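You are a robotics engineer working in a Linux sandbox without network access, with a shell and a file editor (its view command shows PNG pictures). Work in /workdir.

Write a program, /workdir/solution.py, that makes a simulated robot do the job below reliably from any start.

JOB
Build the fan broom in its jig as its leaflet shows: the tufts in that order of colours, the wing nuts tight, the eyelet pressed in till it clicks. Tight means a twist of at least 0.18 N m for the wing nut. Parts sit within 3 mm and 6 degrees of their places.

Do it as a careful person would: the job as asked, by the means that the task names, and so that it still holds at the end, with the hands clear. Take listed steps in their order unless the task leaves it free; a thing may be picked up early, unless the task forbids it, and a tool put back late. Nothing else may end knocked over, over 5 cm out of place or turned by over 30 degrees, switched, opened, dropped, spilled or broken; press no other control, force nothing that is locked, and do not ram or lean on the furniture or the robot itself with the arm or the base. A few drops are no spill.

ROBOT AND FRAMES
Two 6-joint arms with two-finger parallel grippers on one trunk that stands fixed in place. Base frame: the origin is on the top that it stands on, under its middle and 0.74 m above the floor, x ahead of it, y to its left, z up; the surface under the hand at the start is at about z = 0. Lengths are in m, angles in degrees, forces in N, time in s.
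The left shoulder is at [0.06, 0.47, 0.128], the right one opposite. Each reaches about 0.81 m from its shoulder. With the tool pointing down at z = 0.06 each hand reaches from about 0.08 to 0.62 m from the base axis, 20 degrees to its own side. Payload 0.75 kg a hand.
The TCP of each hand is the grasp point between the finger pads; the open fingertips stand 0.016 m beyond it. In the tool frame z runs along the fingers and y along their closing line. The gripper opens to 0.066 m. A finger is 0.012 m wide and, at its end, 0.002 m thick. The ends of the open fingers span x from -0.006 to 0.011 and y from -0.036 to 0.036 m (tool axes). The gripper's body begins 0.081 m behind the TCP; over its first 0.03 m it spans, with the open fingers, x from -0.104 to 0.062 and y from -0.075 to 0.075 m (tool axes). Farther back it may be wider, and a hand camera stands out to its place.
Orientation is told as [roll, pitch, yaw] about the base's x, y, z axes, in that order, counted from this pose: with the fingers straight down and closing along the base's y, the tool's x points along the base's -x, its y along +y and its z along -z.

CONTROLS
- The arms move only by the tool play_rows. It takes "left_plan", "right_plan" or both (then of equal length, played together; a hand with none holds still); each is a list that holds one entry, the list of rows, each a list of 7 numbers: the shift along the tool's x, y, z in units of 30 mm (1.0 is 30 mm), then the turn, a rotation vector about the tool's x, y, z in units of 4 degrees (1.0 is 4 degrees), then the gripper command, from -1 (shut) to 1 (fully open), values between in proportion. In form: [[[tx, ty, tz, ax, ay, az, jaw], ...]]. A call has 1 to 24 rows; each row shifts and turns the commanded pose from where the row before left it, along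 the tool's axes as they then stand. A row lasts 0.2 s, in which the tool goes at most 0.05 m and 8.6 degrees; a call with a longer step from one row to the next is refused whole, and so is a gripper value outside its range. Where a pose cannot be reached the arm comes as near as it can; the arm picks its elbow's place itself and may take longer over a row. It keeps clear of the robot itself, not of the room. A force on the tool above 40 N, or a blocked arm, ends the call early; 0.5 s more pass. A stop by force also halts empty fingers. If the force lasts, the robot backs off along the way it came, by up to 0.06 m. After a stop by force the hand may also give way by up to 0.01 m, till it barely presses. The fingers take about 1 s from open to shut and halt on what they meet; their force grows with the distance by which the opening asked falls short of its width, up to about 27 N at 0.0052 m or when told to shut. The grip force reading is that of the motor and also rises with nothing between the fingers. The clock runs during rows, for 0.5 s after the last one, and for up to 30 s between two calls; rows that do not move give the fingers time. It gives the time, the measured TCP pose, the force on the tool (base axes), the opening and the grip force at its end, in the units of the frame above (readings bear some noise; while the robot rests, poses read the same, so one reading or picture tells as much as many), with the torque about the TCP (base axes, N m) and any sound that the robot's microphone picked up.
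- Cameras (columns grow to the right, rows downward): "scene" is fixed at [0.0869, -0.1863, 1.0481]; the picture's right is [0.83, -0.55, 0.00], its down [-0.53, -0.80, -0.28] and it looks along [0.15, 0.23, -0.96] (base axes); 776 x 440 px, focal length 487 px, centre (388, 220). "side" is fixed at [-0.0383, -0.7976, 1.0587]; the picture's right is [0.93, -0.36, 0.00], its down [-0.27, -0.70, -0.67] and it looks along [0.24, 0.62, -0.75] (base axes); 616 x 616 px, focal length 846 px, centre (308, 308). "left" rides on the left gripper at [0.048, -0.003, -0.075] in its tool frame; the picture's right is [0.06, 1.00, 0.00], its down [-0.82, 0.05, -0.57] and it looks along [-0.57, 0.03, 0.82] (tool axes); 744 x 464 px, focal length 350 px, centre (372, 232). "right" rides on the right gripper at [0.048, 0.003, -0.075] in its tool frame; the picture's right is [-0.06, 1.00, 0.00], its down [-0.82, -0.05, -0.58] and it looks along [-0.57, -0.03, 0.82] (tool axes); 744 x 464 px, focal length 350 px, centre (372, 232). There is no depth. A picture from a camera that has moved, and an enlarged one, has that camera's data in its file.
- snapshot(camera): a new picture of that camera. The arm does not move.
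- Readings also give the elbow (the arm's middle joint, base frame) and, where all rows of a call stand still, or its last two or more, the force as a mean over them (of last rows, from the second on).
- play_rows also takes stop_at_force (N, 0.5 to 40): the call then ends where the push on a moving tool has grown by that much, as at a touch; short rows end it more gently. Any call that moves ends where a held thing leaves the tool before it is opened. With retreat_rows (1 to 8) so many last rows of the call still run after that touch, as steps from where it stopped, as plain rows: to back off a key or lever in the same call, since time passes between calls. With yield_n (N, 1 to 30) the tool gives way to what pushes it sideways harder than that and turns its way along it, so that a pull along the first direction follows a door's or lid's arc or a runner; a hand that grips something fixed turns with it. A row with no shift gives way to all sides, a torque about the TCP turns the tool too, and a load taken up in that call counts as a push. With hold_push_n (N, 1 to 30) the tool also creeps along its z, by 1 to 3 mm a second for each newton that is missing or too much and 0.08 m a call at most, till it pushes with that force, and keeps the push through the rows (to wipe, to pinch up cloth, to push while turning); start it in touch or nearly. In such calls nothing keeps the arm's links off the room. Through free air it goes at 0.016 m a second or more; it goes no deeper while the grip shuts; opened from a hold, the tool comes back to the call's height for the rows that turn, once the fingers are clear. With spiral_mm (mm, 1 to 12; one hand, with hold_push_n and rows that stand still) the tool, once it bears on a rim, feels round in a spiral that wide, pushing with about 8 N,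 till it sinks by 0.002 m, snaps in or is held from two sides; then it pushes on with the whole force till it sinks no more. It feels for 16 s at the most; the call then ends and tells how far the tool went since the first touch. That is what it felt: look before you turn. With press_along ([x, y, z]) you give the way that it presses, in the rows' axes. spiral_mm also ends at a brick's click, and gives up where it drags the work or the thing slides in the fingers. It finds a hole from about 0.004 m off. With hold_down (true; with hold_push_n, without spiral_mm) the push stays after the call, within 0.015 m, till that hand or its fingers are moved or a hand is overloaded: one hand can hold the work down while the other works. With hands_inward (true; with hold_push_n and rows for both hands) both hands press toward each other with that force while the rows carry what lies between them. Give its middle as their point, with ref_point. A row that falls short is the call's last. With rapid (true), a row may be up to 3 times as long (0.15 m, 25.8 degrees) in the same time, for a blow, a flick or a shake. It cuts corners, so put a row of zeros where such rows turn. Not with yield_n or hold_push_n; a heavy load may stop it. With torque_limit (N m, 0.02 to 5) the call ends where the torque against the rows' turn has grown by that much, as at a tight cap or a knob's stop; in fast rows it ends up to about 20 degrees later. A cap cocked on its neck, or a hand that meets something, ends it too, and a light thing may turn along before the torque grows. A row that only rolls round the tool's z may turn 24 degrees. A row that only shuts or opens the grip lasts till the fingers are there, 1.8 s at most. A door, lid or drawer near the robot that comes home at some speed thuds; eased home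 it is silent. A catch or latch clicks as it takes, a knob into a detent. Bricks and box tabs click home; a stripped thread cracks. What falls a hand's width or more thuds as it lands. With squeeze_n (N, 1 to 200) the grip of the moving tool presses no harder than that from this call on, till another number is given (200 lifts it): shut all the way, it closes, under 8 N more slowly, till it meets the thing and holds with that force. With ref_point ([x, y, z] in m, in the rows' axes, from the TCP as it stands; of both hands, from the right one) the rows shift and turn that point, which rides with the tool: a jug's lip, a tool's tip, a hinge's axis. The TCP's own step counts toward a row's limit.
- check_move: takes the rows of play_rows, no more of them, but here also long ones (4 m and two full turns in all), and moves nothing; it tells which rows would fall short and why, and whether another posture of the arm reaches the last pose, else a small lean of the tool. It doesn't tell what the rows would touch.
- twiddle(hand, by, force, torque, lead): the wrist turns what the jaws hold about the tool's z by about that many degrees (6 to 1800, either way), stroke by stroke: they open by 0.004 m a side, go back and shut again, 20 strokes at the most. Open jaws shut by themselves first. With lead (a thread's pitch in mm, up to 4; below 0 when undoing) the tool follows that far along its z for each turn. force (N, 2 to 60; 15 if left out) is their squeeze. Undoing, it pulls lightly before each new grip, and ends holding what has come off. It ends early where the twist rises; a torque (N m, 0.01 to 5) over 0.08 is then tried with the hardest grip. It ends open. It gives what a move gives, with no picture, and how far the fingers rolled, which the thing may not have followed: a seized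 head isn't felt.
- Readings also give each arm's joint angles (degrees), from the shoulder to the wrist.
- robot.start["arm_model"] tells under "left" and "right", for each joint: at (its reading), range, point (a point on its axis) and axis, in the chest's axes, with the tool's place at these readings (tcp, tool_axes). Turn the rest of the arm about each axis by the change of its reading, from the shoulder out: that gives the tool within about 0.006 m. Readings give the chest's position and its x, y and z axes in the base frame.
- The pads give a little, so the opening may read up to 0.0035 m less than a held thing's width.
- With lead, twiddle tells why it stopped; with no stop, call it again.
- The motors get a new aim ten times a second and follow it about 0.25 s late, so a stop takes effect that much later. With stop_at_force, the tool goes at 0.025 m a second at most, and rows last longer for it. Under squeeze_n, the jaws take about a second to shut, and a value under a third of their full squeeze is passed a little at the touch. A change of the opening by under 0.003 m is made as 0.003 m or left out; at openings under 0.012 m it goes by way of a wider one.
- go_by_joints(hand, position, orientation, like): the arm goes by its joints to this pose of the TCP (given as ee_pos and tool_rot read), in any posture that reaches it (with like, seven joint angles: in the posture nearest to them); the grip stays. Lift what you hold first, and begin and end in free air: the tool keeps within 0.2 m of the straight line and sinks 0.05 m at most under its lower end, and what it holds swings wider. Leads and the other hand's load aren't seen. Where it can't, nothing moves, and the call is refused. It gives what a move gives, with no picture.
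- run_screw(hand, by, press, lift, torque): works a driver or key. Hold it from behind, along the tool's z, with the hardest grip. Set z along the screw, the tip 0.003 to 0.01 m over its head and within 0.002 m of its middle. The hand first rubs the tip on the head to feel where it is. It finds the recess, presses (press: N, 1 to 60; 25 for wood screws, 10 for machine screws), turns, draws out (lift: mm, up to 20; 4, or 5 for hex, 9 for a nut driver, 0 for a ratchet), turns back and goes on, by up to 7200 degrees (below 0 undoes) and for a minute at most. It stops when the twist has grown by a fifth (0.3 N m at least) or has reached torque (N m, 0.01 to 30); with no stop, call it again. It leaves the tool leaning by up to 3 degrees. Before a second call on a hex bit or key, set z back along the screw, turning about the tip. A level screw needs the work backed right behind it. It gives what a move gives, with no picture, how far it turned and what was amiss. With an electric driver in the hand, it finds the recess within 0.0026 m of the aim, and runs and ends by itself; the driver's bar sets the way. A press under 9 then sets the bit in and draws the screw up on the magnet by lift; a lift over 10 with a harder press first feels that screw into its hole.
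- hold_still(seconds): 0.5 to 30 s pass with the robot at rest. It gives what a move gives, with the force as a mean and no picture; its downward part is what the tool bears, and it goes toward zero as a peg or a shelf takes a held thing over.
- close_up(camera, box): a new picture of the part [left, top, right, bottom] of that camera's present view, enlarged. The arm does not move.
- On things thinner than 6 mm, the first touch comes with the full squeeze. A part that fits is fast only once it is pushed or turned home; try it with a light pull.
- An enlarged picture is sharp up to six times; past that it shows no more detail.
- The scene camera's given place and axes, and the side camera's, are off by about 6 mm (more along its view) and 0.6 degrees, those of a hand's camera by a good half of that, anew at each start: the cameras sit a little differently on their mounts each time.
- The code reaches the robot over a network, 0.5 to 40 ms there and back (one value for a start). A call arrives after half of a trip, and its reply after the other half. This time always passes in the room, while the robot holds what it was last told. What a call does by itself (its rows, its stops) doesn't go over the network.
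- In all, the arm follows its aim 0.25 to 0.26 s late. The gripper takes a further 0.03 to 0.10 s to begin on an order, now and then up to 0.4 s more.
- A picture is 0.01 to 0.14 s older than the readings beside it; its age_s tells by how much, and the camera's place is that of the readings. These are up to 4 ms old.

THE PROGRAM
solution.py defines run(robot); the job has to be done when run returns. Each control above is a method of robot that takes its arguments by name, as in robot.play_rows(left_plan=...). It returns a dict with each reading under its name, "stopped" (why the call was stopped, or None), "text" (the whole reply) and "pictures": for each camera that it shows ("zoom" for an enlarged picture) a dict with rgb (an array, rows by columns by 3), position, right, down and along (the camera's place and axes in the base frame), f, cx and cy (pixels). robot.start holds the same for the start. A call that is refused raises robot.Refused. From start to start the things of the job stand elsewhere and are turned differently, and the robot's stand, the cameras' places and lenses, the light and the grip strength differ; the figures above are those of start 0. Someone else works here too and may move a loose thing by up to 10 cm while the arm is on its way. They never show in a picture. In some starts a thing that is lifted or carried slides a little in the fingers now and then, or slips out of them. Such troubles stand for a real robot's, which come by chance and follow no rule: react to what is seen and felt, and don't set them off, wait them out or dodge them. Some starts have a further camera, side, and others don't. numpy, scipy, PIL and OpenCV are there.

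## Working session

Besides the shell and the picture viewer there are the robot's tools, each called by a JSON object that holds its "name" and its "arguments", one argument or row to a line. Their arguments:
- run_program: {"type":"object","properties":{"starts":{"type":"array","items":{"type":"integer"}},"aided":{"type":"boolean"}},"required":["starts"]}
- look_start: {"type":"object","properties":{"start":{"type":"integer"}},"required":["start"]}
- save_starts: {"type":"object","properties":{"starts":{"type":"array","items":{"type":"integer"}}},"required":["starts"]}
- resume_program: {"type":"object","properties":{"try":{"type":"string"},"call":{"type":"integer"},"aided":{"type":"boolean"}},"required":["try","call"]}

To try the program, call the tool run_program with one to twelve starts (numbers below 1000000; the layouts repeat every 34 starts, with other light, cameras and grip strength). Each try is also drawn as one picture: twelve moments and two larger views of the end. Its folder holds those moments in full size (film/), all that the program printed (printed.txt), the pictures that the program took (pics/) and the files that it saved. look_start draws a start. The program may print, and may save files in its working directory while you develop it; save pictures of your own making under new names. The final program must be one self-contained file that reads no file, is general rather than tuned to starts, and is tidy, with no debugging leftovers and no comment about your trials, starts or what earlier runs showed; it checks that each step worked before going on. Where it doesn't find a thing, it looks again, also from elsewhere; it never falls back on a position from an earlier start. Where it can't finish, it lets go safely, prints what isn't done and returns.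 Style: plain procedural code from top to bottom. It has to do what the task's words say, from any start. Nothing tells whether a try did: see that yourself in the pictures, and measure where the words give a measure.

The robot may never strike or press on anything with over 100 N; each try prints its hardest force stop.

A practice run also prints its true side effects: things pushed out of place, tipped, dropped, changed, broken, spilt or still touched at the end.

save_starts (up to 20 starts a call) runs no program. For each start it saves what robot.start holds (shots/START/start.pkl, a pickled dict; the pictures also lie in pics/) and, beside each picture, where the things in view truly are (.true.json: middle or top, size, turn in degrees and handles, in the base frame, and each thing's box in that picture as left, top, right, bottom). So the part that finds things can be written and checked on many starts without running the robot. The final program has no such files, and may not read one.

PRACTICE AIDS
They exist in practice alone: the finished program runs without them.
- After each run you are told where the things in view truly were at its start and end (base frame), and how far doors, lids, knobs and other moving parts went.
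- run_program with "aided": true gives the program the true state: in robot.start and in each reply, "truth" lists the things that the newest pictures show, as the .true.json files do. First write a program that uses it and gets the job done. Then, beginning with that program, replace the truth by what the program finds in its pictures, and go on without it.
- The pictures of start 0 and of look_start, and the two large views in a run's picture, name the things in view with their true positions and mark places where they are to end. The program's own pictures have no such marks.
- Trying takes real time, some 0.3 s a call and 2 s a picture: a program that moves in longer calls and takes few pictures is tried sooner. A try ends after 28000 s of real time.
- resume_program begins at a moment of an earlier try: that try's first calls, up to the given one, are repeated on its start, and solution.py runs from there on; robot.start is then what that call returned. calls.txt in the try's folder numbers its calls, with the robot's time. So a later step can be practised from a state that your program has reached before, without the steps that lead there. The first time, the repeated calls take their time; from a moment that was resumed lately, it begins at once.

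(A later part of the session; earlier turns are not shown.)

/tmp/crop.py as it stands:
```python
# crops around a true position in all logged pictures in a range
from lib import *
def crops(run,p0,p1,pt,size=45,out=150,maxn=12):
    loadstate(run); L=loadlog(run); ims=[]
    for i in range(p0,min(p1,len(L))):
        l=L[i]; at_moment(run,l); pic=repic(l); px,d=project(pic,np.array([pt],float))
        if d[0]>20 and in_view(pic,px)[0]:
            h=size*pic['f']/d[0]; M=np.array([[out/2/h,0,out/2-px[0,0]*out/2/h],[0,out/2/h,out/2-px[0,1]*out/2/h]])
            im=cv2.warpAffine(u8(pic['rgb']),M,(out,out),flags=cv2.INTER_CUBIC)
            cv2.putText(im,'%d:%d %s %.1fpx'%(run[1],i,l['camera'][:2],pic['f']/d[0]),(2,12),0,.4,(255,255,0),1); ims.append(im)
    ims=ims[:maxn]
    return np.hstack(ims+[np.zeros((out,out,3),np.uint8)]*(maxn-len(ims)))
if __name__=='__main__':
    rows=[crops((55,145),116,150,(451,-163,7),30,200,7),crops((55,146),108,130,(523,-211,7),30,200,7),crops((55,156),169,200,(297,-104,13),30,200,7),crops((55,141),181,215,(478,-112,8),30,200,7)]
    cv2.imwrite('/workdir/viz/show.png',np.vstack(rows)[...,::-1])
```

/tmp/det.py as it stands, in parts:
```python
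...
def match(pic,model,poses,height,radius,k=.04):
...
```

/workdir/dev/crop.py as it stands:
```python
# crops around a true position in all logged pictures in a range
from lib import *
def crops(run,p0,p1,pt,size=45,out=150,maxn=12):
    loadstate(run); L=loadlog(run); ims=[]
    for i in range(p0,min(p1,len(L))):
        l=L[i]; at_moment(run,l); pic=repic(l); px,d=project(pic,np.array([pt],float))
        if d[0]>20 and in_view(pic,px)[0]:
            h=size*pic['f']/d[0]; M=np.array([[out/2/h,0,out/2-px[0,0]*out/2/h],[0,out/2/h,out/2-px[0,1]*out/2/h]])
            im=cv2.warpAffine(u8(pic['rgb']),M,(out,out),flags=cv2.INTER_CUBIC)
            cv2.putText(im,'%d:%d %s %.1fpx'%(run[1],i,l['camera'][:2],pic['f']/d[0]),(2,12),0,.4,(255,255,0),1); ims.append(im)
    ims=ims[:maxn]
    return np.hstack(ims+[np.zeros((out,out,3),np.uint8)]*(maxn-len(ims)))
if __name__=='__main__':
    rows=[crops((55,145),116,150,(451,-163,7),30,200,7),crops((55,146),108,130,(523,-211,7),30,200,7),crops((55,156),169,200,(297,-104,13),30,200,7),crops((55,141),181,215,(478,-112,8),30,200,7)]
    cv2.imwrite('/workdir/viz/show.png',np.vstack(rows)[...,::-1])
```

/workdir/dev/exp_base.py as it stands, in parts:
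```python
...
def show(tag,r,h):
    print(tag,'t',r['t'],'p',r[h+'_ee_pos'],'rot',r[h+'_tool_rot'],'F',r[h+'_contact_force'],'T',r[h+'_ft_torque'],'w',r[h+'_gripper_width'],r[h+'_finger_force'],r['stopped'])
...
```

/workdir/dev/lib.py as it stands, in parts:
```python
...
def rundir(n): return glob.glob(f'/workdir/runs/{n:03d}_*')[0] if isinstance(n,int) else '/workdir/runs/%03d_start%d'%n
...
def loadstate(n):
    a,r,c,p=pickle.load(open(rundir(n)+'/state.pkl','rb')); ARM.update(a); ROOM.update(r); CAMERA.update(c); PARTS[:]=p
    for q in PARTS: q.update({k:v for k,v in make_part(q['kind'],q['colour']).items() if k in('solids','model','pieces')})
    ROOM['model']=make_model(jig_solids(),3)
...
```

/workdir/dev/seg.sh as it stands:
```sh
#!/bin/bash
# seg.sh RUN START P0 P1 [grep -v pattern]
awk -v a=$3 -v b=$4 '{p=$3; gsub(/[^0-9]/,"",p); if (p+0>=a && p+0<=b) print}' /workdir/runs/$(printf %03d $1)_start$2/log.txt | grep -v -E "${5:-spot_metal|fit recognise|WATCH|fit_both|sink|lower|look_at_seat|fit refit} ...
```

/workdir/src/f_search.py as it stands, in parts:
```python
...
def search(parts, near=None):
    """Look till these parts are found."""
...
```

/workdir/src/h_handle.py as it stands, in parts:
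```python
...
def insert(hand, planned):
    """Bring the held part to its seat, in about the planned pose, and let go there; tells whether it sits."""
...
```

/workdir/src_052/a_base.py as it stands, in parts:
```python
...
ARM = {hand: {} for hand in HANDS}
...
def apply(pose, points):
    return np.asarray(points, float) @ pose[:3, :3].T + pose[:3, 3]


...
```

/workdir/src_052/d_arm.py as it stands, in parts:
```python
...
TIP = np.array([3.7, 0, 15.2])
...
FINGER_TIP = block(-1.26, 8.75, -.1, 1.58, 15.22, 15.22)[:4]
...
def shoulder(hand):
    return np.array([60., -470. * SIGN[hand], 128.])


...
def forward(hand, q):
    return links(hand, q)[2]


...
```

```bash
cd /workdir; cat > dev/picks.py <<'E'
import re,sys,glob
kind=sys.argv[1]
for run in sys.argv[2:]:
  for d in sorted(glob.glob('/workdir/runs/%03d_*'%int(run))):
    cur=None
    for l in open(d+'/log.txt'):
        m=re.match(r'\[(\d+) t(\d+) p(\d+)\] (.*)',l)
        if not m: continue
        n,t,p,x=m.groups()
        if x.startswith('plan ====='):
            if cur: print(cur)
            cur=None
            k=re.match(r'plan ===== (.*?) \(\[(.*?)\], (-?\d+), (\d+)\) (\w+) (seat|rest).*?(w\d+/\d+) (lean \S+)',x)
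            if kind in k.group(1) and not (kind=='washer' and k.group(2).endswith(' 13') and k.group(4)=='0' and 0): cur='%s p%s c%s [%s] l%s %s %s %s %s:'%(d[-3:],p,n,k.group(2),k.group(4),k.group(5)[0],k.group(6),k.group(7),k.group(8))
        elif cur:
            if x.startswith('pick'): cur+=' '+x[5:].replace('TROUBLE the ','').replace('True width','w')[:32]
            elif x.startswith("held ['pick']"): cur+=' '+re.sub(r' +',' ',x[14:x.index(']',14)+1])
            elif x.startswith('DROPPED'): cur+=' D'
            elif x.startswith('travel TROUBLE') and not cur.endswith('D'): cur+=' LOST'
            elif x.startswith('check_seat'): cur+=' '+x[11]
    if cur: print(cur)
E
python3 dev/picks.py washer 55 | grep -v ", 13\] l0" | cut -c1-130
```

```text
141 p137 c1074 [522, -242, 4] l17 r seat w22/34 lean 4,15: [-0.8 -0.2 6.5] w 19.5 LOST
141 p145 c1115 [473, -52, 16] l12 r seat w22/34 lean 28,15: False width 65.4
141 p155 c1169 [531, -491, 4] l0 r seat w22/34 lean 15,15: [ 0.3 -0.4 0.3] w 19.2 T
143 p78 c245 [511, -93, 1] l0 r seat w22/34 lean 15,15: D washer slipped out of the finger
143 p84 c282 [515, -93, 1] l0 r seat w22/34 lean 15,15: fingers missed the washer
143 p86 c301 [516, -92, 1] l0 r seat w22/34 lean 15,15: [ 4.2 1.4 -0.1] w 19.2 T
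143 p110 c403 [480, -144, 1] l0 r seat w22/34 lean 7,7: fingers missed the washer
143 p112 c420 [481, -145, 1] l0 r seat w22/34 lean 0,0: washer was not where it had been
143 p122 c449 [483, -125, 1] l0 r seat w22/34 lean 7,7: [ 0.3 -0.2 0.1] w 20.6 D
143 p133 c494 [482, -124, 3] l8 r seat w22/34 lean 4,7: washer slipped out of the finger
143 p143 c535 [482, -123, 1] l0 r seat w22/34 lean 0,0: fingers missed the washer
143 p145 c552 [482, -123, 1] l0 r seat w22/34 lean 0,0: [ 2.9 -0.1 -0.2] w 19.2 LOST
143 p152 c587 [471, -120, 1] l0 r seat w22/34 lean 7,7: fingers missed the washer
143 p154 c607 [472, -121, 1] l0 r seat w22/34 lean 7,7: False width 66.1
145 p65 c244 [464, -14, 44] l0 l seat w22/34 lean 24,24: fingers missed the washer
145 p67 c263 [465, -14, 44] l0 l seat w22/34 lean 31,31: [ 1.2 0.6 -0.7] w 18.9 T
145 p113 c429 [484, -269, 3] l10 r seat w22/34 lean 5,7: [-0.4 -0.3 0.2] w 19.4 D
146 p90 c422 [472, -125, 1] l0 r seat w22/34 lean 7,7: [-1.4 -0.4 0.1] w 19.6 D F
146 p98 c460 [378, 9, 44] l0 l seat w22/34 lean 7,7: [ 1.5 -0.6 0.1] w 19.4 T
148 p92 c333 [384, -32, 34] l0 r seat w22/34 lean 24,24: [-1.2 -0.7 4.9] w 24.1 T
148 p109 c412 [478, -121, 3] l9 r seat w22/27 lean 9,7: washer slipped out of the finger
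148 p118 c451 [480, -120, 3] l9 r seat w22/27 lean 12,15: washer was gone when the hand ca
148 p127 c478 [480, -120, 3] l8 r seat w22/27 lean 7,7: False width 66.1
148 p128 c483 [478, -120, 1] l0 r seat w22/34 lean 7,7: washer was gone when the hand ca
148 p137 c510 [480, -119, 3] l8 r seat w22/27 lean 13,15: [0.1 0.3 0. ] w 19.2 D
148 p147 c552 [448, -103, 15] l9 r seat w22/34 lean 1,7: False width 66.1
149 p62 c226 [457, -141, 1] l0 r seat w22/34 lean 7,7: [-3.1 0.1 0.3] w 19.2 T
149 p83 c317 [448, -148, 3] l8 r seat w22/34 lean 4,7: [2.9 0.4 1.6] w 19.5 D
149 p115 c441 [452, -149, 1] l0 r seat w22/34 lean 0,0: D washer slipped out of the finger
149 p125 c485 [451, -149, 3] l8 r seat w22/34 lean 7,7: [ 0.4 0.2 -0.5] w 19.5 D F
151 p86 c353 [489, -215, 1] l0 r seat w22/34 lean 0,0: [ 0.4 -1.5 3.6] w 20.2 T
152 p81 c326 [522, -212, 1] l0 r seat w22/34 lean 15,15: False width 66.1
152 p82 c330 [523, -212, 3] l10 r seat w22/34 lean 6,15: [ 0.6 -0.2 -3.1] w 19.3 T
152 p107 c454 [454, -104, 15] l9 r seat w22/34 lean 0,7: False width 66.1
154 p99 c456 [436, -128, 4] l14 r seat w22/34 lean 2,15: False width 65.5
154 p100 c461 [435, -126, 1] l0 r seat w22/34 lean 7,7: washer was gone when the hand ca
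154 p108 c487 [436, -128, 4] l14 r seat w22/34 lean 2,15: False width 65.5
154 p109 c492 [435, -128, 1] l0 r seat w22/34 lean 7,7: washer was gone when the hand ca
154 p118 c521 [436, -128, 4] l14 r seat w22/34 lean 2,15: False width 65.5
154 p119 c526 [435, -127, 1] l0 r seat w22/34 lean 7,7: washer was gone when the hand ca
154 p125 c550 [436, -128, 4] l14 r seat w22/34 lean 2,15: False width 65.5
154 p142 c597 [437, -128, 1] l0 r seat w22/34 lean 7,7: washer was gone when the hand ca
154 p148 c618 [436, -128, 3] l12 r seat w22/34 lean 8,7: [-0.6 0.9 -5.5] w 20.9 D
154 p156 c660 [391, -111, 15] l8 r seat w22/34 lean 0,7: False width 65.9
156 p136 c830 [334, -88, 34] l0 r seat w22/34 lean 0,0: [-0.4 0.1 -0.5] w 20.7 D F F
156 p146 c878 [332, -55, 44] l0 l seat w22/34 lean 15,15: [-1.1 0.4 0.1] w 19.4 T
```

```bash
cd /workdir/dev; cat calls.py; cat > /tmp/s.py <<'E'
def story(run,a,b,hand='right'):
    loadstate(run); C=pickle.load(open(rundir(run)+'/calls.pkl','rb')); M=list(pickle.load(open(rundir(run)+'/moments.pkl','rb')).values())
    for i in range(a,b):
        c=C[i]
        if 'close_on' not in c[6] and 'pick' not in c[6][:5]: continue
        if c[0]!='play_rows' or 'travel' in c[6] or 'go' in c[6]: continue
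        q,s=c[2][hand]; T=forward(hand,q+ARM[hand]['offsets']); w=min(M,key=lambda m:abs(m[3]-i-1))[0][hand]['width']
        lo=[apply(T,(FINGER_TIP+(0,w/2,0))*(1,sd,1))[:,2].min() for sd in(1,-1)]
        print(i,[x for x in c[6] if x not in('play_rows','play','glide','close_on','pick','bring')][:2],apply(T,TIP).round(1),'low',np.round(lo,1),'w %.1f'%w,np.array(c[5][hand][:3]).round())
for a,b in((282,301),(403,420),(535,552),(587,607),(449,468)): story((55,143),a,b); print()
E
./py < /tmp/s.py
```

```text
exec(open('/workdir/dev/lib.py').read())
run=(int(sys.argv[1]),int(sys.argv[2])); a,b=int(sys.argv[3]),int(sys.argv[4]); h=sys.argv[5]
loadstate(run); C=pickle.load(open(rundir(run)+'/calls.pkl','rb')); off=ARM[h]['offsets']
p0=apply(forward(h,C[a][2][h][0]+off),TIP); r=p0-shoulder(h); r[2]=0; r/=norm(r); B=np.array([r,np.cross((0,0,1),r),(0,0,1)])
for i in range(a,b):
    c=C[i]
    if not c[3] and c[0]!='go_by_joints': continue
    q,s=c[2][h]; print(i+1,c[6][2:5],'rtz',(B@(apply(forward(h,q+off),TIP)-p0)).round(1),'cmd-read',(s-q).round(2),'F',(B@c[5][h][:3]).round())
print(q.round())
290 ['jaws'] [518.4 -90.9  28.6] low [27.1 27.2] w 33.9 [-1. -1.  1.]
291 ['slide'] [516.2 -91.    8.6] low [7.1 7.1] w 33.9 [3. 2. 4.]
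292 ['settle'] [516.  -91.    5.8] low [4.3 4.2] w 33.9 [2. 1. 4.]
293 ['settle'] [515.1 -92.1   4. ] low [2.6 2.5] w 33.9 [ 8.  7. -1.]
294 ['settle'] [515.3 -93.1   4.7] low [3.2 3.3] w 33.9 [ 8.  6. -4.]
295 ['slide', 'touch_down'] [517.  -90.9   5.8] low [4.3 4.2] w 33.9 [2. 1. 3.]
296 ['relax'] [516.6 -91.4   6.4] low [4.9 4.8] w 33.9 [-1. -0. -2.]
297 ['jaws'] [517.9 -90.4   7. ] low [5.5 5.5] w 0.0 [ 6.  5. -1.]

410 ['jaws'] [ 479.7 -145.7   25.8] low [25.  25.2] w 33.9 [-7. -6.  0.]
411 ['slide'] [ 479.9 -145.     9. ] low [8.3 8.2] w 33.9 [2. 1. 3.]
412 ['settle'] [ 479.5 -144.9    5.3] low [4.6 4.5] w 33.9 [2. 2. 3.]
413 ['slide', 'touch_down'] [ 479.7 -144.6    1.9] low [1.2 1.1] w 33.9 [2. 2. 4.]
414 ['slide', 'touch_down'] [ 479.8 -144.5    1.7] low [1.  0.9] w 33.9 [-0. -0.  7.]
415 ['relax'] [ 480.2 -144.6    3.2] low [2.4 2.5] w 33.9 [-8. -6. -1.]
416 ['jaws'] [ 480.5 -143.3    6. ] low [5.2 5.2] w 0.0 [-1. -1.  1.]

543 ['jaws'] [ 481.9 -122.4   28.2] low [28.1 28.2] w 33.9 [3. 2. 3.]
544 ['slide'] [ 482.3 -123.6    8.5] low [8.3 8.5] w 33.9 [2. 1. 5.]
545 ['settle'] [ 481.9 -123.9    4.3] low [4.2 4.3] w 33.9 [-2. -2.  2.]
546 ['slide', 'touch_down'] [ 482.9 -122.9    2.7] low [2.5 2.7] w 33.9 [2. 2. 4.]
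547 ['relax'] [ 482.4 -123.4    2.7] low [2.6 2.7] w 33.9 [5. 4. 0.]
548 ['jaws'] [ 482.9 -122.8    4.9] low [4.9 4.9] w 0.0 [-0. -0. -1.]

596 ['jaws'] [ 472.  -120.6   30.9] low [30.3 30.2] w 33.9 [16. 11. -2.]
597 ['slide'] [ 471.3 -120.3    9.5] low [8.9 8.7] w 33.9 [2. 2. 4.]
598 ['settle'] [ 471.5 -120.3    5. ] low [4.4 4.3] w 33.9 [1. 1. 4.]
599 ['settle'] [ 469.9 -120.6    5. ] low [4.3 4.3] w 33.9 [ 8.  5. -3.]
600 ['slide', 'touch_down'] [ 470.2 -119.8    2.6] low [2.  1.8] w 33.9 [-0.  0.  3.]
601 ['slide', 'touch_down'] [ 470.2 -119.8    1.9] low [1.3 1.2] w 33.9 [-2. -2.  6.]
602 ['relax'] [ 471.1 -119.5    4.8] low [4.2 4. ] w 33.9 [4. 3. 0.]
603 ['jaws'] [ 471.  -119.6    5.4] low [4.7 4.7] w 0.0 [-4. -3. -1.]

457 ['jaws'] [ 483.6 -124.7   29.1] low [28.4 28.3] w 33.9 [-1. -1.  2.]
458 ['slide'] [ 484.  -123.8    8.3] low [7.7 7.4] w 33.9 [2. 2. 3.]
459 ['settle'] [ 483.9 -123.6    5.6] low [5.  4.7] w 33.9 [2. 3. 4.]
460 ['settle'] [ 482.8 -125.3    4.2] low [3.5 3.4] w 33.9 [13. 10. -2.]
461 ['slide', 'touch_down'] [ 482.3 -124.5    1.6] low [0.9 0.8] w 34.3 [-1.  0.  8.]
462 ['slide', 'touch_down'] [ 482.2 -124.6    1.6] low [0.9 0.8] w 33.9 [-12. -10.   3.]
463 ['relax'] [ 482.3 -124.5    1.7] low [1.  0.9] w 33.9 [8. 7. 2.]
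464 ['jaws'] [ 481.9 -124.5    1.7] low [1.  0.9] w 20.6 [7. 6. 0.]
```

```bash
cd /workdir; for k in nut tuft clamp eyelet; do echo "$k: total $(python3 dev/picks.py $k 52 55 49 48 | wc -l)"; python3 dev/picks.py $k 52 55 49 48 | grep -E "missed|slipped|LOST|askew|gone" | grep -v " D " | cut -c1-130; done; echo washer;  python3 dev/picks.py washer 52 49 48 55 | grep -c ", 13\] l0"; python3 dev/picks.py washer 52 49 48 55| grep ", 13\] l0" | grep -E "missed|slipped|LOST|askew|gone|not where" | grep -v " D " | cut -c1-130
```

```text
nut: total 314
103 p206 c1774 [189, -156, 7] l90 r rest w36/50 lean 34,45: [0.2 0.1 0.1] w 34.0 cpu 4.6 LOST
110 p206 c1392 [108, 148, 7] l90 l rest w36/50 lean 34,45: nut slipped out of the fingers
110 p210 c1511 [109, 155, 7] l90 l rest w36/50 lean 40,40: [-0. -0.2 -0.4] w 33.6 cpu 2.5 LOST
110 p215 c1657 [90, 153, 7] l90 l rest w36/50 lean 30,45: nut slipped out of the fingers
129 p188 c956 [254, -309, 7] l90 r rest w36/50 lean 29,50: fingers missed the nut
148 p261 c1046 [-63, -20, 7] l90 r rest w10/19 lean 33,33: nut was not where it had been se LOST LOST LOST LOST
rt1 p188 c1676 [347, -172, 7] l90 r rest w36/50 lean 35,45: fingers missed the nut
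rt1 p190 c1747 [346, -172, 7] l90 r rest w10/16 lean 32,47: fingers missed the nut
rt1 p192 c1818 [346, -172, 7] l90 l rest w36/50 lean 35,45: fingers missed the nut
rt1 p194 c1890 [348, -172, 7] l90 r rest w36/50 lean 30,45: fingers missed the nut
rt1 p196 c1962 [346, -172, 7] l90 l rest w36/50 lean 35,45: fingers missed the nut
rt1 p198 c2035 [348, -172, 7] l90 r rest w36/50 lean 29,50: fingers missed the nut
rt1 p200 c2108 [347, -172, 7] l90 r rest w10/16 lean 32,47: fingers missed the nut
rt1 p202 c2179 [346, -172, 7] l90 r rest w36/42 lean 30,45: fingers missed the nut
rt1 p204 c2252 [346, -172, 7] l90 r rest w10/16 lean 19,56: fingers missed the nut
rt1 p206 c2326 [347, -172, 7] l90 r rest w36/50 lean 29,50: fingers missed the nut
t32 p30 c121 [179, 53, 7] l90 r rest w10/16 lean 30,46: fingers missed the nut
t32 p33 c319 [180, 52, 6] l65 l rest w10/16 lean 41,59: fingers missed the nut
t32 p36 c593 [180, 57, 7] l90 l rest w10/16 lean 19,56: fingers missed the nut
t32 p233 c1983 [174, 58, 6] l65 l rest w10/16 lean 39,56: [ 0. -0. 0.] nut sits askew in the fingers LOST LOST LOST LOST LOST
t48 p346 c1882 [338, -229, 7] l90 r rest w10/16 lean 36,43: fingers missed the nut
t48 p349 c1906 [330, -239, 6] l65 r rest w10/16 lean 50,47: fingers missed the nut
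t48 p351 c1924 [331, -239, 6] l65 r rest w10/16 lean 50,47: fingers missed the nut
t48 p353 c1942 [331, -239, 6] l65 r rest w10/16 lean 39,56: fingers missed the nut
t48 p355 c1963 [331, -239, 6] l65 r rest w10/16 lean 36,58: fingers missed the nut
t55 p241 c1576 [229, -269, 7] l90 r rest w10/16 lean 29,51: [0.1 0.1 0.3] w 9.0 cpu 2.4 LOST
t60 p168 c876 [85, -266, 7] l90 r rest w10/16 lean 25,56: fingers missed the nut
t60 p202 c1284 [189, -160, 7] l90 l rest w36/50 lean 40,40: fingers missed the nut
t63 p196 c1817 [129, -145, 7] l90 r rest w36/50 lean 34,45: [0.3 0.8 0.4] w 33.5 cpu 2.4 LOST
rt1 p170 c1279 [172, -174, 7] l90 r rest w36/50 lean 34,45: [0.5 0.5 0.1] w 34.5 cpu 3.1 LOST
rt1 p202 c1654 [347, -172, 7] l90 r rest w36/42 lean 35,44: fingers missed the nut
rt1 p204 c1726 [347, -173, 7] l90 l rest w36/42 lean 35,45: nut was gone when the hand came 
rt1 p210 c1794 [347, -172, 7] l90 r rest w10/16 lean 32,47: fingers missed the nut
rt1 p212 c1865 [346, -173, 7] l90 r rest w36/42 lean 35,45: fingers missed the nut
rt1 p214 c1926 [346, -172, 7] l90 l rest w36/42 lean 35,45: nut was gone when the hand came 
rt1 p220 c1995 [347, -172, 7] l90 r rest w10/16 lean 32,47: fingers missed the nut
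rt1 p222 c2058 [346, -172, 7] l90 r rest w36/42 lean 29,50: fingers missed the nut
rt1 p224 c2123 [347, -173, 7] l90 r rest w36/42 lean 35,45: fingers missed the nut
rt1 p226 c2188 [347, -172, 7] l90 l rest w36/42 lean 35,45: nut was gone when the hand came 
rt1 p232 c2258 [347, -172, 7] l90 r rest w10/16 lean 32,47: fingers missed the nut
rt1 p234 c2320 [346, -172, 7] l90 r rest w10/16 lean 27,56: fingers missed the nut
t14 p174 c889 [339, -228, 7] l90 r rest w10/16 lean 32,47: fingers missed the nut
t21 p186 c983 [230, -269, 7] l90 r rest w10/16 lean 29,51: fingers missed the nut
t27 p278 c1067 [370, -135, 22] l74 r rest w10/16 lean 19,45: fingers missed the nut
t32 p219 c1215 [179, 53, 7] l90 r rest w10/16 lean 40,42: fingers missed the nut
t32 p221 c1280 [177, 51, 9] l90 r rest w10/16 lean 34,47: fingers missed the nut
t32 p223 c1345 [177, 52, 10] l90 r rest w10/16 lean 46,39: fingers missed the nut
t32 p225 c1413 [177, 51, 9] l90 r rest w10/16 lean 46,39: fingers missed the nut
t32 p227 c1480 [176, 51, 9] l90 r rest w10/16 lean 36,43: fingers missed the nut
t32 p229 c1546 [177, 51, 9] l90 r rest w10/16 lean 29,46: fingers missed the nut
t32 p231 c1613 [177, 52, 10] l90 r rest w10/16 lean 36,43: fingers missed the nut
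rt6 p205 c960 [148, -320, 7] l90 r rest w36/50 lean 34,45: [ 0. -0.2 -0.5] w 35.6 cpu 3.5 LOST
rt6 p239 c1220 [272, -277, 7] l90 r rest w10/16 lean 34,47: fingers missed the nut
rt6 p242 c1244 [274, -274, 7] l90 r rest w36/50 lean 24,55: fingers missed the nut
rt6 p249 c1280 [320, -255, 7] l90 r rest w36/50 lean 29,50: nut slipped out of the fingers
rt6 p253 c1299 [309, -259, 7] l90 r rest w36/50 lean 29,50: fingers missed the nut
rt6 p258 c1328 [287, -301, 7] l90 r rest w36/50 lean 34,45: fingers missed the nut
tuft: total 287
103 p20 c394 [392, 321, 7] l0 l seat w13/24 lean 0,0: [-0. 0.1 -0.7] w 13.0 LOST F
clamp: total 68
149 p29 c66 [424, -432, 4] l0 r seat w56/66 lean 0,0: [ 0.1 0.3 -0.1] w 55.4 LOST
eyelet: total 31
154 p299 c2430 [531, -422, 12] l90 r seat w23/35 lean 50,39: eyelet was gone when the hand ca
washer
173
102 p169 c918 [459, -201, 13] l0 r seat w22/34 lean 0,0: washer slipped out of the finger
t36 p148 c809 [514, -263, 13] l0 r seat w22/34 lean 7,7: [ 0.1 -0. 0.1] w 20.2 LOST
t36 p172 c908 [514, -208, 13] l0 r seat w22/34 lean 0,0: washer was not where it had been
t18 p289 c1007 [458, -263, 13] l0 r seat w22/34 lean 0,0: washer was not where it had been
rt4 p236 c1150 [508, -267, 13] l0 r seat w22/34 lean 7,7: washer was not where it had been
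rt4 p257 c1214 [508, -157, 13] l0 r seat w22/34 lean 0,0: washer was not where it had been
rt9 p192 c902 [350, -44, 13] l0 r seat w22/27 lean 15,15: washer was not where it had been
rt9 p202 c924 [350, -44, 13] l0 r seat w22/27 lean 15,15: fingers missed the washer
rt9 p204 c958 [350, -43, 13] l0 r seat w22/27 lean 15,15: washer was not where it had been
rt9 p213 c979 [350, -43, 13] l0 r seat w22/34 lean 15,15: fingers missed the washer
rt9 p215 c1012 [350, -44, 13] l0 r seat w22/27 lean 15,15: fingers missed the washer
rt9 p217 c1046 [350, -43, 13] l0 r seat w22/27 lean 15,15: washer was not where it had been
rt9 p226 c1067 [350, -44, 13] l0 l seat w22/27 lean 15,15: fingers missed the washer
rt9 p228 c1094 [350, -44, 13] l0 r seat w22/27 lean 15,15: fingers missed the washer
rt9 p230 c1132 [350, -44, 13] l0 r seat w22/27 lean 15,15: washer was not where it had been
141 p912 c2901 [508, -164, 13] l0 r seat w22/34 lean 0,0: washer was not where it had been
145 p77 c313 [507, -155, 13] l0 r seat w22/34 lean 7,7: washer was not where it had been
145 p101 c397 [507, -221, 13] l0 r seat w22/34 lean 0,0: washer was not where it had been
146 p74 c360 [505, -262, 13] l0 r seat w22/34 lean 7,7: washer was not where it had been
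146 p108 c508 [506, -166, 13] l0 r seat w22/34 lean 0,0: washer was not where it had been
148 p80 c281 [511, -249, 13] l0 r seat w22/34 lean 7,7: washer was not where it had been
148 p148 c556 [448, -103, 13] l0 r seat w22/34 lean 0,0: fingers missed the washer
148 p150 c574 [448, -102, 13] l0 r seat w22/34 lean 0,0: fingers missed the washer
149 p105 c413 [460, -205, 13] l0 r seat w22/34 lean 0,0: washer was not where it had been
149 p137 c540 [233, -28, 13] l0 l seat w22/34 lean 7,7: [-2.4 0.1 0.5] w 19.5 LOST
149 p146 c585 [232, -11, 13] l0 l seat w22/34 lean 7,7: fingers missed the washer
154 p126 c555 [459, -215, 13] l0 r seat w22/34 lean 0,0: washer was not where it had been
```

```bash
cd /workdir/dev; cat > /tmp/s.py <<'E'
import re
out=[]
for d in sorted(glob.glob('/workdir/runs/05[25]_*')):
    run=tuple(map(int,re.findall(r'(\d+)_start(\d+)',d)[0])); loadstate(run); C=pickle.load(open(d+'/calls.pkl','rb'))
    log=[(int(m.group(1)),m.group(2)) for m in (re.match(r'\[(\d+) t\d+ p\d+\] (.*)',l) for l in open(d+'/log.txt')) if m]
    for i,c in enumerate(C):
        if c[0]=='play_rows' and 'relax' in c[6][:5] and 'close_on' in c[6]:
            h=c[3][0]; P=[apply(forward(h,C[k][2][h][0]+ARM[h]['offsets']),TIP) for k in (i-1,i,i+1)]
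            plan_=[x for n,x in log if n<=i and x.startswith('plan ==')][-1]; res=[x for n,x in log if n>i and (x.startswith('pick') or x.startswith('DROPPED'))][0]
            r=P[0]-shoulder(h); r[2]=0; r/=norm(r); nt=sum('touch_down' in C[k][6] for k in range(i-3,i))
            out.append((re.search(r'w\d+',plan_).group(0),nt,P[1][2]-P[0][2],P[2][2]-P[0][2],(P[2]-P[0])@r,'TROUBLE the' not in res[:20],run[1],P[0][2]))
for w in sorted({o[0] for o in out}):
    for t in (0,1,2,3):
        A=np.array([o[2:6] for o in out if o[0]==w and o[1]==t],float)
        if len(A): print(w,'touch steps',t,len(A),'rise pct',np.percentile(A[:,1],(10,50,90,100)).round(1),'radial',np.percentile(A[:,2],(10,50,90)).round(1),'fail',int((1-A[:,3]).sum()),A[A[:,3]==0,1].round(1))
E
./py < /tmp/s.py
```

```text
w10 touch steps 0 10 rise pct [-0.1  0.1  0.3  0.4] radial [-0.5  0.   0.6] fail 0 []
w13 touch steps 0 117 rise pct [-0.1  0.1  0.4  0.9] radial [-0.4  0.1  0.6] fail 0 []
w14 touch steps 0 51 rise pct [-0.1  0.1  0.3  1.1] radial [-0.3  0.1  0.7] fail 0 []
w22 touch steps 0 78 rise pct [-0.1  0.1  0.6  2.4] radial [-0.4 -0.   0.6] fail 1 [2.4]
w22 touch steps 1 14 rise pct [-0.5  0.2  1.8  2.3] radial [-0.7  0.1  0.9] fail 7 [1.2 0.3 2.3 1.7 1.2 1.8 0.2]
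w22 touch steps 2 22 rise pct [0.1 0.2 1.3 4.3] radial [-0.1  0.2  1. ] fail 3 [4.3 3.5 1.4]
w22 touch steps 3 3 rise pct [0.1 0.2 0.3 0.3] radial [0.1 0.3 0.4] fail 0 []
w23 touch steps 0 25 rise pct [0.  0.2 0.7 1.3] radial [-0.4  0.1  0.3] fail 0 []
w36 touch steps 1 33 rise pct [-0.1  0.2  0.6  2.4] radial [-0.2  0.2  0.9] fail 2 [0.4 2.4]
w36 touch steps 2 37 rise pct [0.  0.2 0.7 1.3] radial [-0.2  0.1  0.8] fail 1 [0.1]
w56 touch steps 0 35 rise pct [-0.1  0.2  0.4  1.1] radial [-0.3  0.1  0.4] fail 0 []
```

```bash
cd /workdir; W=110 dev/seg.sh 55 154 97 103 'spot_metal|WATCH|fit_both|travel|bring' | head -30; cd dev; COLS=4 S=.47 python3 show.py 55 154 97 98 100 101 ; cp ../viz/show.png /tmp/a.png; COLS=4 S=.47 python3 show.py 55 148 116 117 118 119; python3 -c "
import cv2,numpy as np
a,b=cv2.imread('/tmp/a.png'),cv2.imread('/workdir/viz/show.png'); cv2.imwrite('/workdir/viz/show.png',np.vstack([a,b[:,:a.shape[1]]]))"
```

```text
[448 p97] recognise washer 1.43 [ 435. -136. 9.]
[448 p97] scan right missing []
[448 p97] search True [('washer', ([436, -125, 1], 1, 0))]
[456 p99] inspect ([436, -128, 4], -2, 14) [ 0.23 -0.1 0.97] [('err', [-1, 2, 1], -139.0, 9)] cpu 3.5
[456 p99] plan ===== washer ([436, -128, 4], -2, 14) right seat w22/34 lean 2,15 cost 0
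[461 p100] recognise washer 1.31 [ 436. -128. 4.]
[461 p100] fit refit washer 0.86 91 [-1.1 1.3 -5.9 4.2 0.6 2.5]
[461 p100] fit refit washer 0.86 90 [-1.1 1.3 -6. 4.2 -8.8 1.1]
[461 p100] fit refit washer 0.85 87 [-1.1 1.3 -6. -3.1 -4.4 -1.6]
[461 p100] fit refit washer 0.85 87 [-1.1 1.2 -5.8 -2.8 4.9 -1.1]
[461 p100] fit refit washer 0.88 92 [-1. 1.2 -5.7 3.9 9.9 3.4]
[461 p100] fit refit washer 0.87 89 [-1. 1.2 -5.7 11.4 5.8 4.6]
[461 p100] fit refit washer 0.85 87 [-1. 1.2 -5.8 11.5 -3.2 5.1]
[461 p100] find_again ([435, -126, 1], 60, 0)
[461 p100] pick False width 65.5
[461 p100] plan ===== washer ([435, -126, 1], 60, 0) right seat w22/34 lean 7,7 cost 0
[466 p101] recognise washer 1.46 [ 435. -126. 1.]
[466 p101] fit refit washer 0.73 77 [ 2.1 -1.6 -0.4 1.9 -0.8 -0. ]
[466 p101] find_again ([437, -128, 1], -105, 0)
[469 p102] fit refit washer 0.35 74 [-1.6 0.2 3. -0.6 -0.6 -0. ]
[469 p102] fit refit washer 0.36 75 [-1.6 0.2 2.9 -0.6 -1. 0. ]
[469 p102] pick TROUBLE the washer was gone when the hand came down
```

View /workdir/viz/show.png

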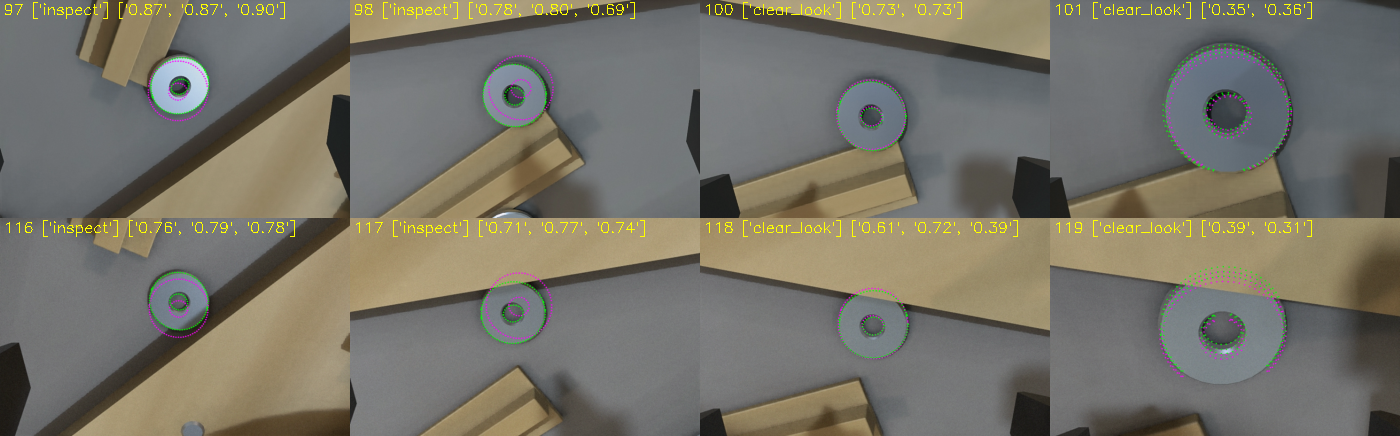

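```bash
cd /workdir; W=170 dev/seg.sh 55 148 152 200 'spot_metal|fit_both|travel|bring|insert|try_seat T|fit |sink|look_at_seat|lower|scan|recognise' | awk '!/WATCH/ || /stock|clamp/' | head -50
```

```text
[592 p152] pick TROUBLE the fingers missed the washer
[592 p152] RESULT washer drops 2 267 s the fingers missed the washer
[622 p152] plan ===== nut ([199, 5, 7], -51, 90) right rest [ 50. -188.] w36/50 lean 40,40 cost 0 cpu 8.6
[627 p153] find_again ([199, 2, 7], -50, 90)
[627 p153] pick False width 66.1
[662 p153] plan ===== nut ([199, 2, 7], -50, 90) right rest [ 50. -188.] w36/50 lean 40,40 cost 0 cpu 9.0
[666 p154] find_again ([199, 2, 7], -50, 90)
[678 p155] DROPPED TROUBLE drop nut at [-191. 96. 26.]
[679 p155] look_in_hand TROUBLE the nut slipped out of the fingers
[679 p155] check_hold TROUBLE the nut slipped out of the fingers
[679 p155] pick TROUBLE the nut slipped out of the fingers
[686 p157] search True [('nut', ([197, 7, 7], -53, 90))]
[686 p157] inspect ([197, 7, 7], -53, 90) [0.28 0.96 0. ] [('err', [2, -1, 0], -52.0, 90)]
[718 p157] plan ===== nut ([197, 7, 7], -53, 90) left rest [ 110. -168.] w36/50 lean 34,45 cost 0 cpu 8.7
[724 p158] find_again ([198, 6, 7], -53, 90)
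[737 p160] held ['pick'] [-0.3 0.2 0.3] 0.76/1 [('err', [3, -1, 0], 'tilt 90/90')]
[737 p160] pick True width 33.6
[741 p161] held ['put_down'] [-0.1 0.1 -0.2] 0.93/1 [('err', [1, 0, -1], 'tilt 10/10')]
[748 p162] find_again ([110, -167, 10], 23, 0)
[766 p162] plan ===== nut ([110, -167, 10], 23, 0) right seat w14/28 lean 19,19 cost 0
[772 p163] find_again TROUBLE the nut was not where it had been seen
[772 p163] pick TROUBLE the nut was not where it had been seen
[784 p168] search True [('nut', ([51, -242, 10], 26, 0))] cpu 5.5
[784 p168] inspect ([51, -242, 10], 26, 0) [0. 0. 1.] [('err', [-2, 0, 0], 27.0, 0)]
[792 p168] plan ===== nut ([51, -242, 10], 26, 0) right seat w14/28 lean 19,19 cost 0
[796 p169] find_again ([50, -242, 10], 26, 0)
[808 p171] held ['pick'] [-0.6 0. -0.1] 0.88/1 [('err', [-2, -1, 0], 'tilt 0/0')]
[808 p171] pick True width 12.9
[812 p172] held ['look_past'] [-0.1 0.3 0. ] 0.87/3 [('err', [2, -6, 1], 'tilt 1/1')]
[816 p174] find_mark [0. 0.]
[823 p175] held ['try_seat'] [-0. 0.1 -0. ] 0.81/1 [('err', [1, -6, 0], 'tilt 1/1')]
[829 p176] held ['try_seat'] [ 0. -0. 0.] 0.80/1 [('err', [1, -6, 0], 'tilt 1/1')]
[848 p182] check_seat False unseen [([460, -9, 22], 78.0, 0, [0.012, 0.032])] cpu 4.2
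[866 p188] check_seat False unseen [([460, -9, 22], 78.0, 0, [0.012, 0.032])] cpu 4.3
```

```bash
cd /workdir; W=170 dev/seg.sh 55 143 178 260 'spot_metal|fit_both|bring|insert|try_seat T|fit |sink|look_at_seat|lower|scan|recognise' | awk '!/WATCH/ || /stock|clamp/' | head -40
```

```text
[835 p179] held ['pick'] [ 0.1 0.1 -0. ] 0.83/1 [('err', [-3, -1, 0], 'tilt 0/0')]
[835 p179] pick True width 12.9
[837 p179] DROPPED TROUBLE drop nut at [12. 62. 80.]
[838 p179] travel TROUBLE the left arm did not get there: the held thing left the tool
[887 p206] search True [('nut', ([343, 583, 7], -87, 90))] cpu 98.0
[887 p206] inspect ([343, 583, 7], -87, 90) [-0.28 0.96 0. ] [('err', [-125, 597, -54], -165.0, 0)]
[892 p206] plan ===== nut ([343, 583, 7], -87, 90) left rest [579. 522.] w10/19 lean 24,8 cost 0 cpu 6.0
[896 p207] find_again TROUBLE the nut was not where it had been seen
[896 p207] pick TROUBLE the nut was not where it had been seen
[935 p230] search True [('nut', ([508, -134, 19], -2, 90))] cpu 75.8
[943 p232] inspect ([508, -134, 19], -2, 90) [0. 1. 0.] [('err', [40, -120, -42], -165.0, 0)] cpu 37.2
[987 p232] plan ===== nut ([508, -134, 19], -2, 90) right rest [ 193. -193.] w36/50 lean 4,4 cost 0 cpu 11.5
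[991 p233] find_again TROUBLE the nut was not where it had been seen
[991 p233] pick TROUBLE the nut was not where it had been seen
```

```bash
cd /workdir; W=170 dev/seg.sh 55 148 168 176 'spot_metal|fit_both|travel|bring|fit |sink|scan|recognise|WATCH' | tail -14;  W=170 dev/seg.sh 55 148 188 275 'spot_metal|fit_both|bring|insert|try_seat T|fit |sink|look_at_seat|lower|scan|recognise' | awk '!/WATCH/ || /stock|clamp/' | head -30; cd dev;  COLS=4 S=.47 python3 show.py 55 148 171 172 173 175; cat > /tmp/c2.py <<'E'
import sys; sys.path.insert(0,'/workdir/dev')
from crop import *
a=cv2.imread('/workdir/viz/show.png')[...,::-1]
rows=[crops((55,143),179,230,(406,-33,24),50,200,7),crops((55,148),176,230,(460,-9,22),50,200,7)]
cv2.imwrite('/workdir/viz/show.png',np.vstack([a[:,:1400]]+rows)[...,::-1])
E
python3 /tmp/c2.py
```

```text
[784 p168] search True [('nut', ([51, -242, 10], 26, 0))] cpu 5.5
[784 p168] inspect ([51, -242, 10], 26, 0) [0. 0. 1.] [('err', [-2, 0, 0], 27.0, 0)]
[792 p168] plan ===== nut ([51, -242, 10], 26, 0) right seat w14/28 lean 19,19 cost 0
[796 p169] find_again ([50, -242, 10], 26, 0)
[808 p171] held ['pick'] [-0.6 0. -0.1] 0.88/1 [('err', [-2, -1, 0], 'tilt 0/0')]
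[808 p171] pick True width 12.9
[812 p172] held ['look_past'] [-0.1 0.3 0. ] 0.87/3 [('err', [2, -6, 1], 'tilt 1/1')]
[814 p173] look_at_seat ['0.72', '0.74', '0.72'] [-0.1 -0.4 0.1] [-0.3 -0.2 0. -0.5 -0.8 -0.1]
[816 p174] find_mark [0. 0.]
[821 p174] lower [-0.6 0.3 -1.5] [ 0. 0.5 -0.1]
[823 p175] held ['try_seat'] [-0. 0.1 -0. ] 0.81/1 [('err', [1, -6, 0], 'tilt 1/1')]
[827 p175] lower [ 0. 0.4 -0.9] [-0.1 0.5 0.2]
[829 p176] held ['try_seat'] [ 0. -0. 0.] 0.80/1 [('err', [1, -6, 0], 'tilt 1/1')]
[829 p176] try_seat True (-0.2, 0)
[866 p188] check_seat False unseen [([460, -9, 22], 78.0, 0, [0.012, 0.032])] cpu 4.3
[931 p224] search True [('nut', ([502, -291, 19], -92, 90))] cpu 135.9
[939 p226] inspect ([502, -291, 19], -92, 90) [0. 1. 0.] [('err', [202, 9, 12], 165.0, 90)] cpu 37.1
[939 p226] plan ===== nut ([502, -291, 19], -92, 90) right rest [ 570. -468.] w36/50 lean 39,40 cost 0 cpu 8.1
[944 p227] find_again TROUBLE the nut was not where it had been seen
[944 p227] pick TROUBLE the nut was not where it had been seen
[1005 p261] search True [('nut', ([-63, -20, 7], -4, 90))] cpu 102.3
[1005 p261] inspect ([-63, -20, 7], -4, 90) [0. 1. 0.] [('err', [-236, 43, 0], -141.0, 90)]
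[1046 p261] plan ===== nut ([-63, -20, 7], -4, 90) right rest [ 230. -198.] w10/19 lean 33,33 cost 0 cpu 6.9
[1051 p262] find_again TROUBLE the nut was not where it had been seen
[1051 p262] pick TROUBLE the nut was not where it had been seen
[1064 p267] SHORT right row 15 (row 15: the arm would meet the robot's body; short by 0.011 m and 0.0 degrees) ['play_rows', 'play_rows', 'play', 'glide', 'travel']
[1066 p267] SHORT right row 1 (row 1: the arm would meet the robot's body; short by 0.027 m and 0.0 degrees) ['play_rows', 'play_rows', 'play', 'glide', 'travel']
[1067 p267] travel TROUBLE the right arm did not get there: right hand out of reach, approached as far as the arm can
[1067 p267] travel TROUBLE the right arm did not get there: right hand out of reach, approached as far as the arm can
[1067 p267] search TROUBLE the right arm did not get there: right hand out of reach, approached as far as the arm can
[1076 p270] SHORT right row 15 (row 15: the arm would meet the robot's body; short by 0.011 m and 0.0 degrees) ['play_rows', 'play_rows', 'play', 'glide', 'travel']
[1078 p270] SHORT right row 1 (row 1: the arm would meet the robot's body; short by 0.03 m and 0.0 degrees) ['play_rows', 'play_rows', 'play', 'glide', 'travel']
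[1079 p270] travel TROUBLE the right arm did not get there: right hand out of reach, approached as far as the arm can
[1079 p270] travel TROUBLE the right arm did not get there: right hand out of reach, approached as far as the arm can
[1079 p270] search TROUBLE the right arm did not get there: right hand out of reach, approached as far as the arm can
[1079 p270] RESULT nut drops 1 616 s the right arm did not get there: right hand out of reach, approached as far as the arm can
[1129 p270] plan ===== nut ([297, -302, 7], 162, 90) right rest [ 50. -188.] w36/50 lean 40,40 cost 0 cpu 8.7
[1134 p271] find_again ([297, -302, 7], 164, 90)
[1134 p271] pick False width 65.5
[1183 p271] plan ===== nut ([297, -302, 7], 164, 90) right rest [ 210. -208.] w36/50 lean 40,40 cost 0 cpu 8.5
[1187 p272] find_again ([297, -302, 7], 164, 90)
[1200 p273] DROPPED TROUBLE drop nut at [ -84. -209. 27.]
[1201 p273] look_in_hand TROUBLE the nut slipped out of the fingers
[1201 p273] check_hold TROUBLE the nut slipped out of the fingers
```

View /workdir/viz/show.png

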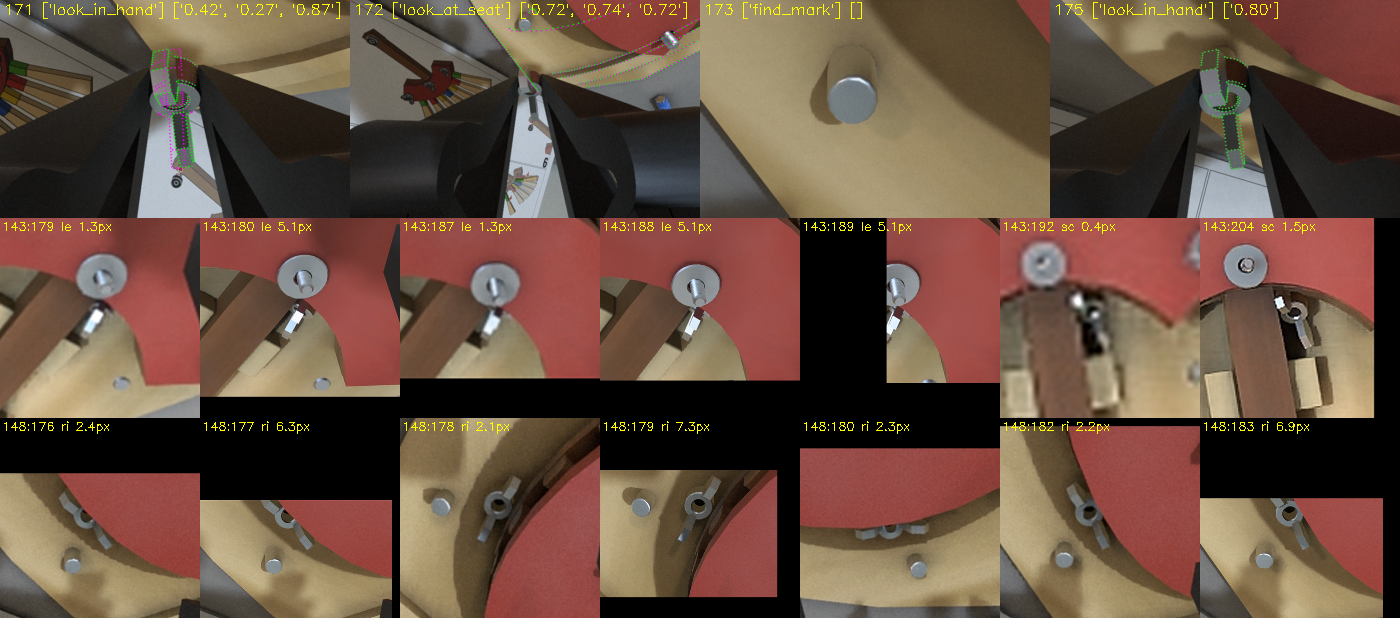

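```bash
cd /workdir; grep -n -E "WATCH.*'(broom|clamp|stock)" runs/055_start148/log.txt | head -8 | cut -c1-220; grep -E "force on the tool" runs/055_start148/log.txt | cut -c1-260;  W=170 dev/seg.sh 55 148 104 113 'spot_metal|fit_both|bring|sink|scan|recognise|WATCH' | tail -22
```

```text
375:[345 t417 p94] WATCH [(1, [0, 0], 'r0.0'), (1, [-76, -63], 'r-77.4'), ('clamp', [-1, -1], -90.0)] ['play_rows', 'play_rows', 'play']
376:[346 t418 p94] WATCH [(1, [0, 0], 'r0.0'), (1, [-76, -63], 'r-77.4'), ('clamp', [-1, -3], -89.0, 'tilt5'), ('broom', [0, -2], -89.0, 'tilt5')] ['play_rows', 'play_rows', 'play']
377:[347 t419 p94] WATCH [(1, [0, 0], 'r0.0'), (1, [-76, -63], 'r-77.4'), ('clamp', [-1, -3], -89.0, 'tilt5'), ('broom', [-1, -2], -89.0, 'tilt5')] ['take', 'take_close', 'close_look']
381:[349 t424 p95] WATCH [(1, [0, 0], 'r0.0'), (1, [-76, -63], 'r-77.4'), ('clamp', [-34, -37], 59.0, 'tilt23'), ('broom', [1, 92], 59.0, 'tilt23')] ['play_rows', 'play_rows', 'play']
382:[350 t428 p95] WATCH [(1, [0, 0], 'r0.0'), (1, [-76, -63], 'r-77.4'), ('clamp', [1, -5], 164.0, 'tilt4'), ('broom', [-67, 86], 164.0, 'tilt4')] ['play_rows', 'play_rows', 'play']
383:[351 t429 p95] WATCH [(1, [0, 0], 'r0.0'), (1, [-76, -63], 'r-77.4'), ('clamp', [0, -5], 163.0, 'tilt4'), ('broom', [-68, 85], 164.0, 'tilt4')] ['resync', 'travel', 'look_past']
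384:[352 t430 p95] WATCH [(1, [0, 0], 'r0.0'), (1, [-76, -63], 'r-77.4'), ('broom', [-68, 86], 164.0, 'tilt4')] ['take', 'take_close', 'close_look']
390:[356 t432 p97] WATCH [(1, [0, 0], 'r0.0'), (1, [-76, -63], 'r-77.4'), ('clamp', [0, -5], 163.0, 'tilt4')] ['take', 'take_close', 'find_mark']
[428 t511 p111] STOP stopped in row 2 (right hand): the force on the tool passed its limit at 40 N (the readings are from after the ['play_rows', 'play_rows', 'play']
[394 p105] pick True width 20.6
[396 p105] DROPPED TROUBLE drop washer at [ 76. -11. 85.]
[397 p105] travel TROUBLE the right arm did not get there: the held thing left the tool
[397 p105] try_seat TROUBLE the right arm did not get there: the held thing left the tool
[397 p105] insert TROUBLE the right arm did not get there: the held thing left the tool
[404 p107] search True [('washer', ([478, -119, 1], 0, 0))]
[412 p109] inspect ([478, -121, 3], 0, 9) [-0.13 -0.09 0.99] [('err', [0, -5, 2], -52.0, 0)] cpu 4.0
[412 p109] plan ===== washer ([478, -121, 3], 0, 9) right seat w22/27 lean 9,7 cost 0
[416 p110] fit refit washer 0.72 76 [ 0.6 -0.8 -3.4 2.8 -1. 1.8]
[416 p110] fit refit washer 0.61 65 [ 0.6 -0.8 -2.6 4.5 -6.5 -0. ]
[416 p110] fit refit washer 0.64 65 [ 0.7 -0.9 -2.7 -0. -3.1 1. ]
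[416 p110] fit refit washer 0.70 74 [ 0.6 -0.9 -3.2 -1.1 3.3 -0.1]
[416 p110] fit refit washer 0.53 49 [ 0.5 -0.9 -4.2 1. 2.8 -0.6]
[416 p110] fit refit washer 0.53 51 [ 0.6 -0.9 -4.1 2.4 0.3 -2.8]
[416 p110] fit refit washer 0.56 57 [ 0.5 -0.7 -3. 4.8 -3.7 0.4]
[416 p110] find_again ([479, -122, 1], -122, 0)
[420 p111] fit refit washer 0.50 98 [-1.7 0.5 0.9 -0.2 0.4 1.1]
[420 p111] fit refit washer 0.38 74 [-1.3 0.4 -0. -0.5 -0.1 0.7]
[428 p111] STOP stopped in row 2 (right hand): the force on the tool passed its limit at 40 N (the readings are from after the ['play_rows', 'play_rows', 'play']
[429 p111] look_in_hand TROUBLE the washer slipped out of the fingers
[429 p111] check_hold TROUBLE the washer slipped out of the fingers
[429 p111] pick TROUBLE the washer slipped out of the fingers
```

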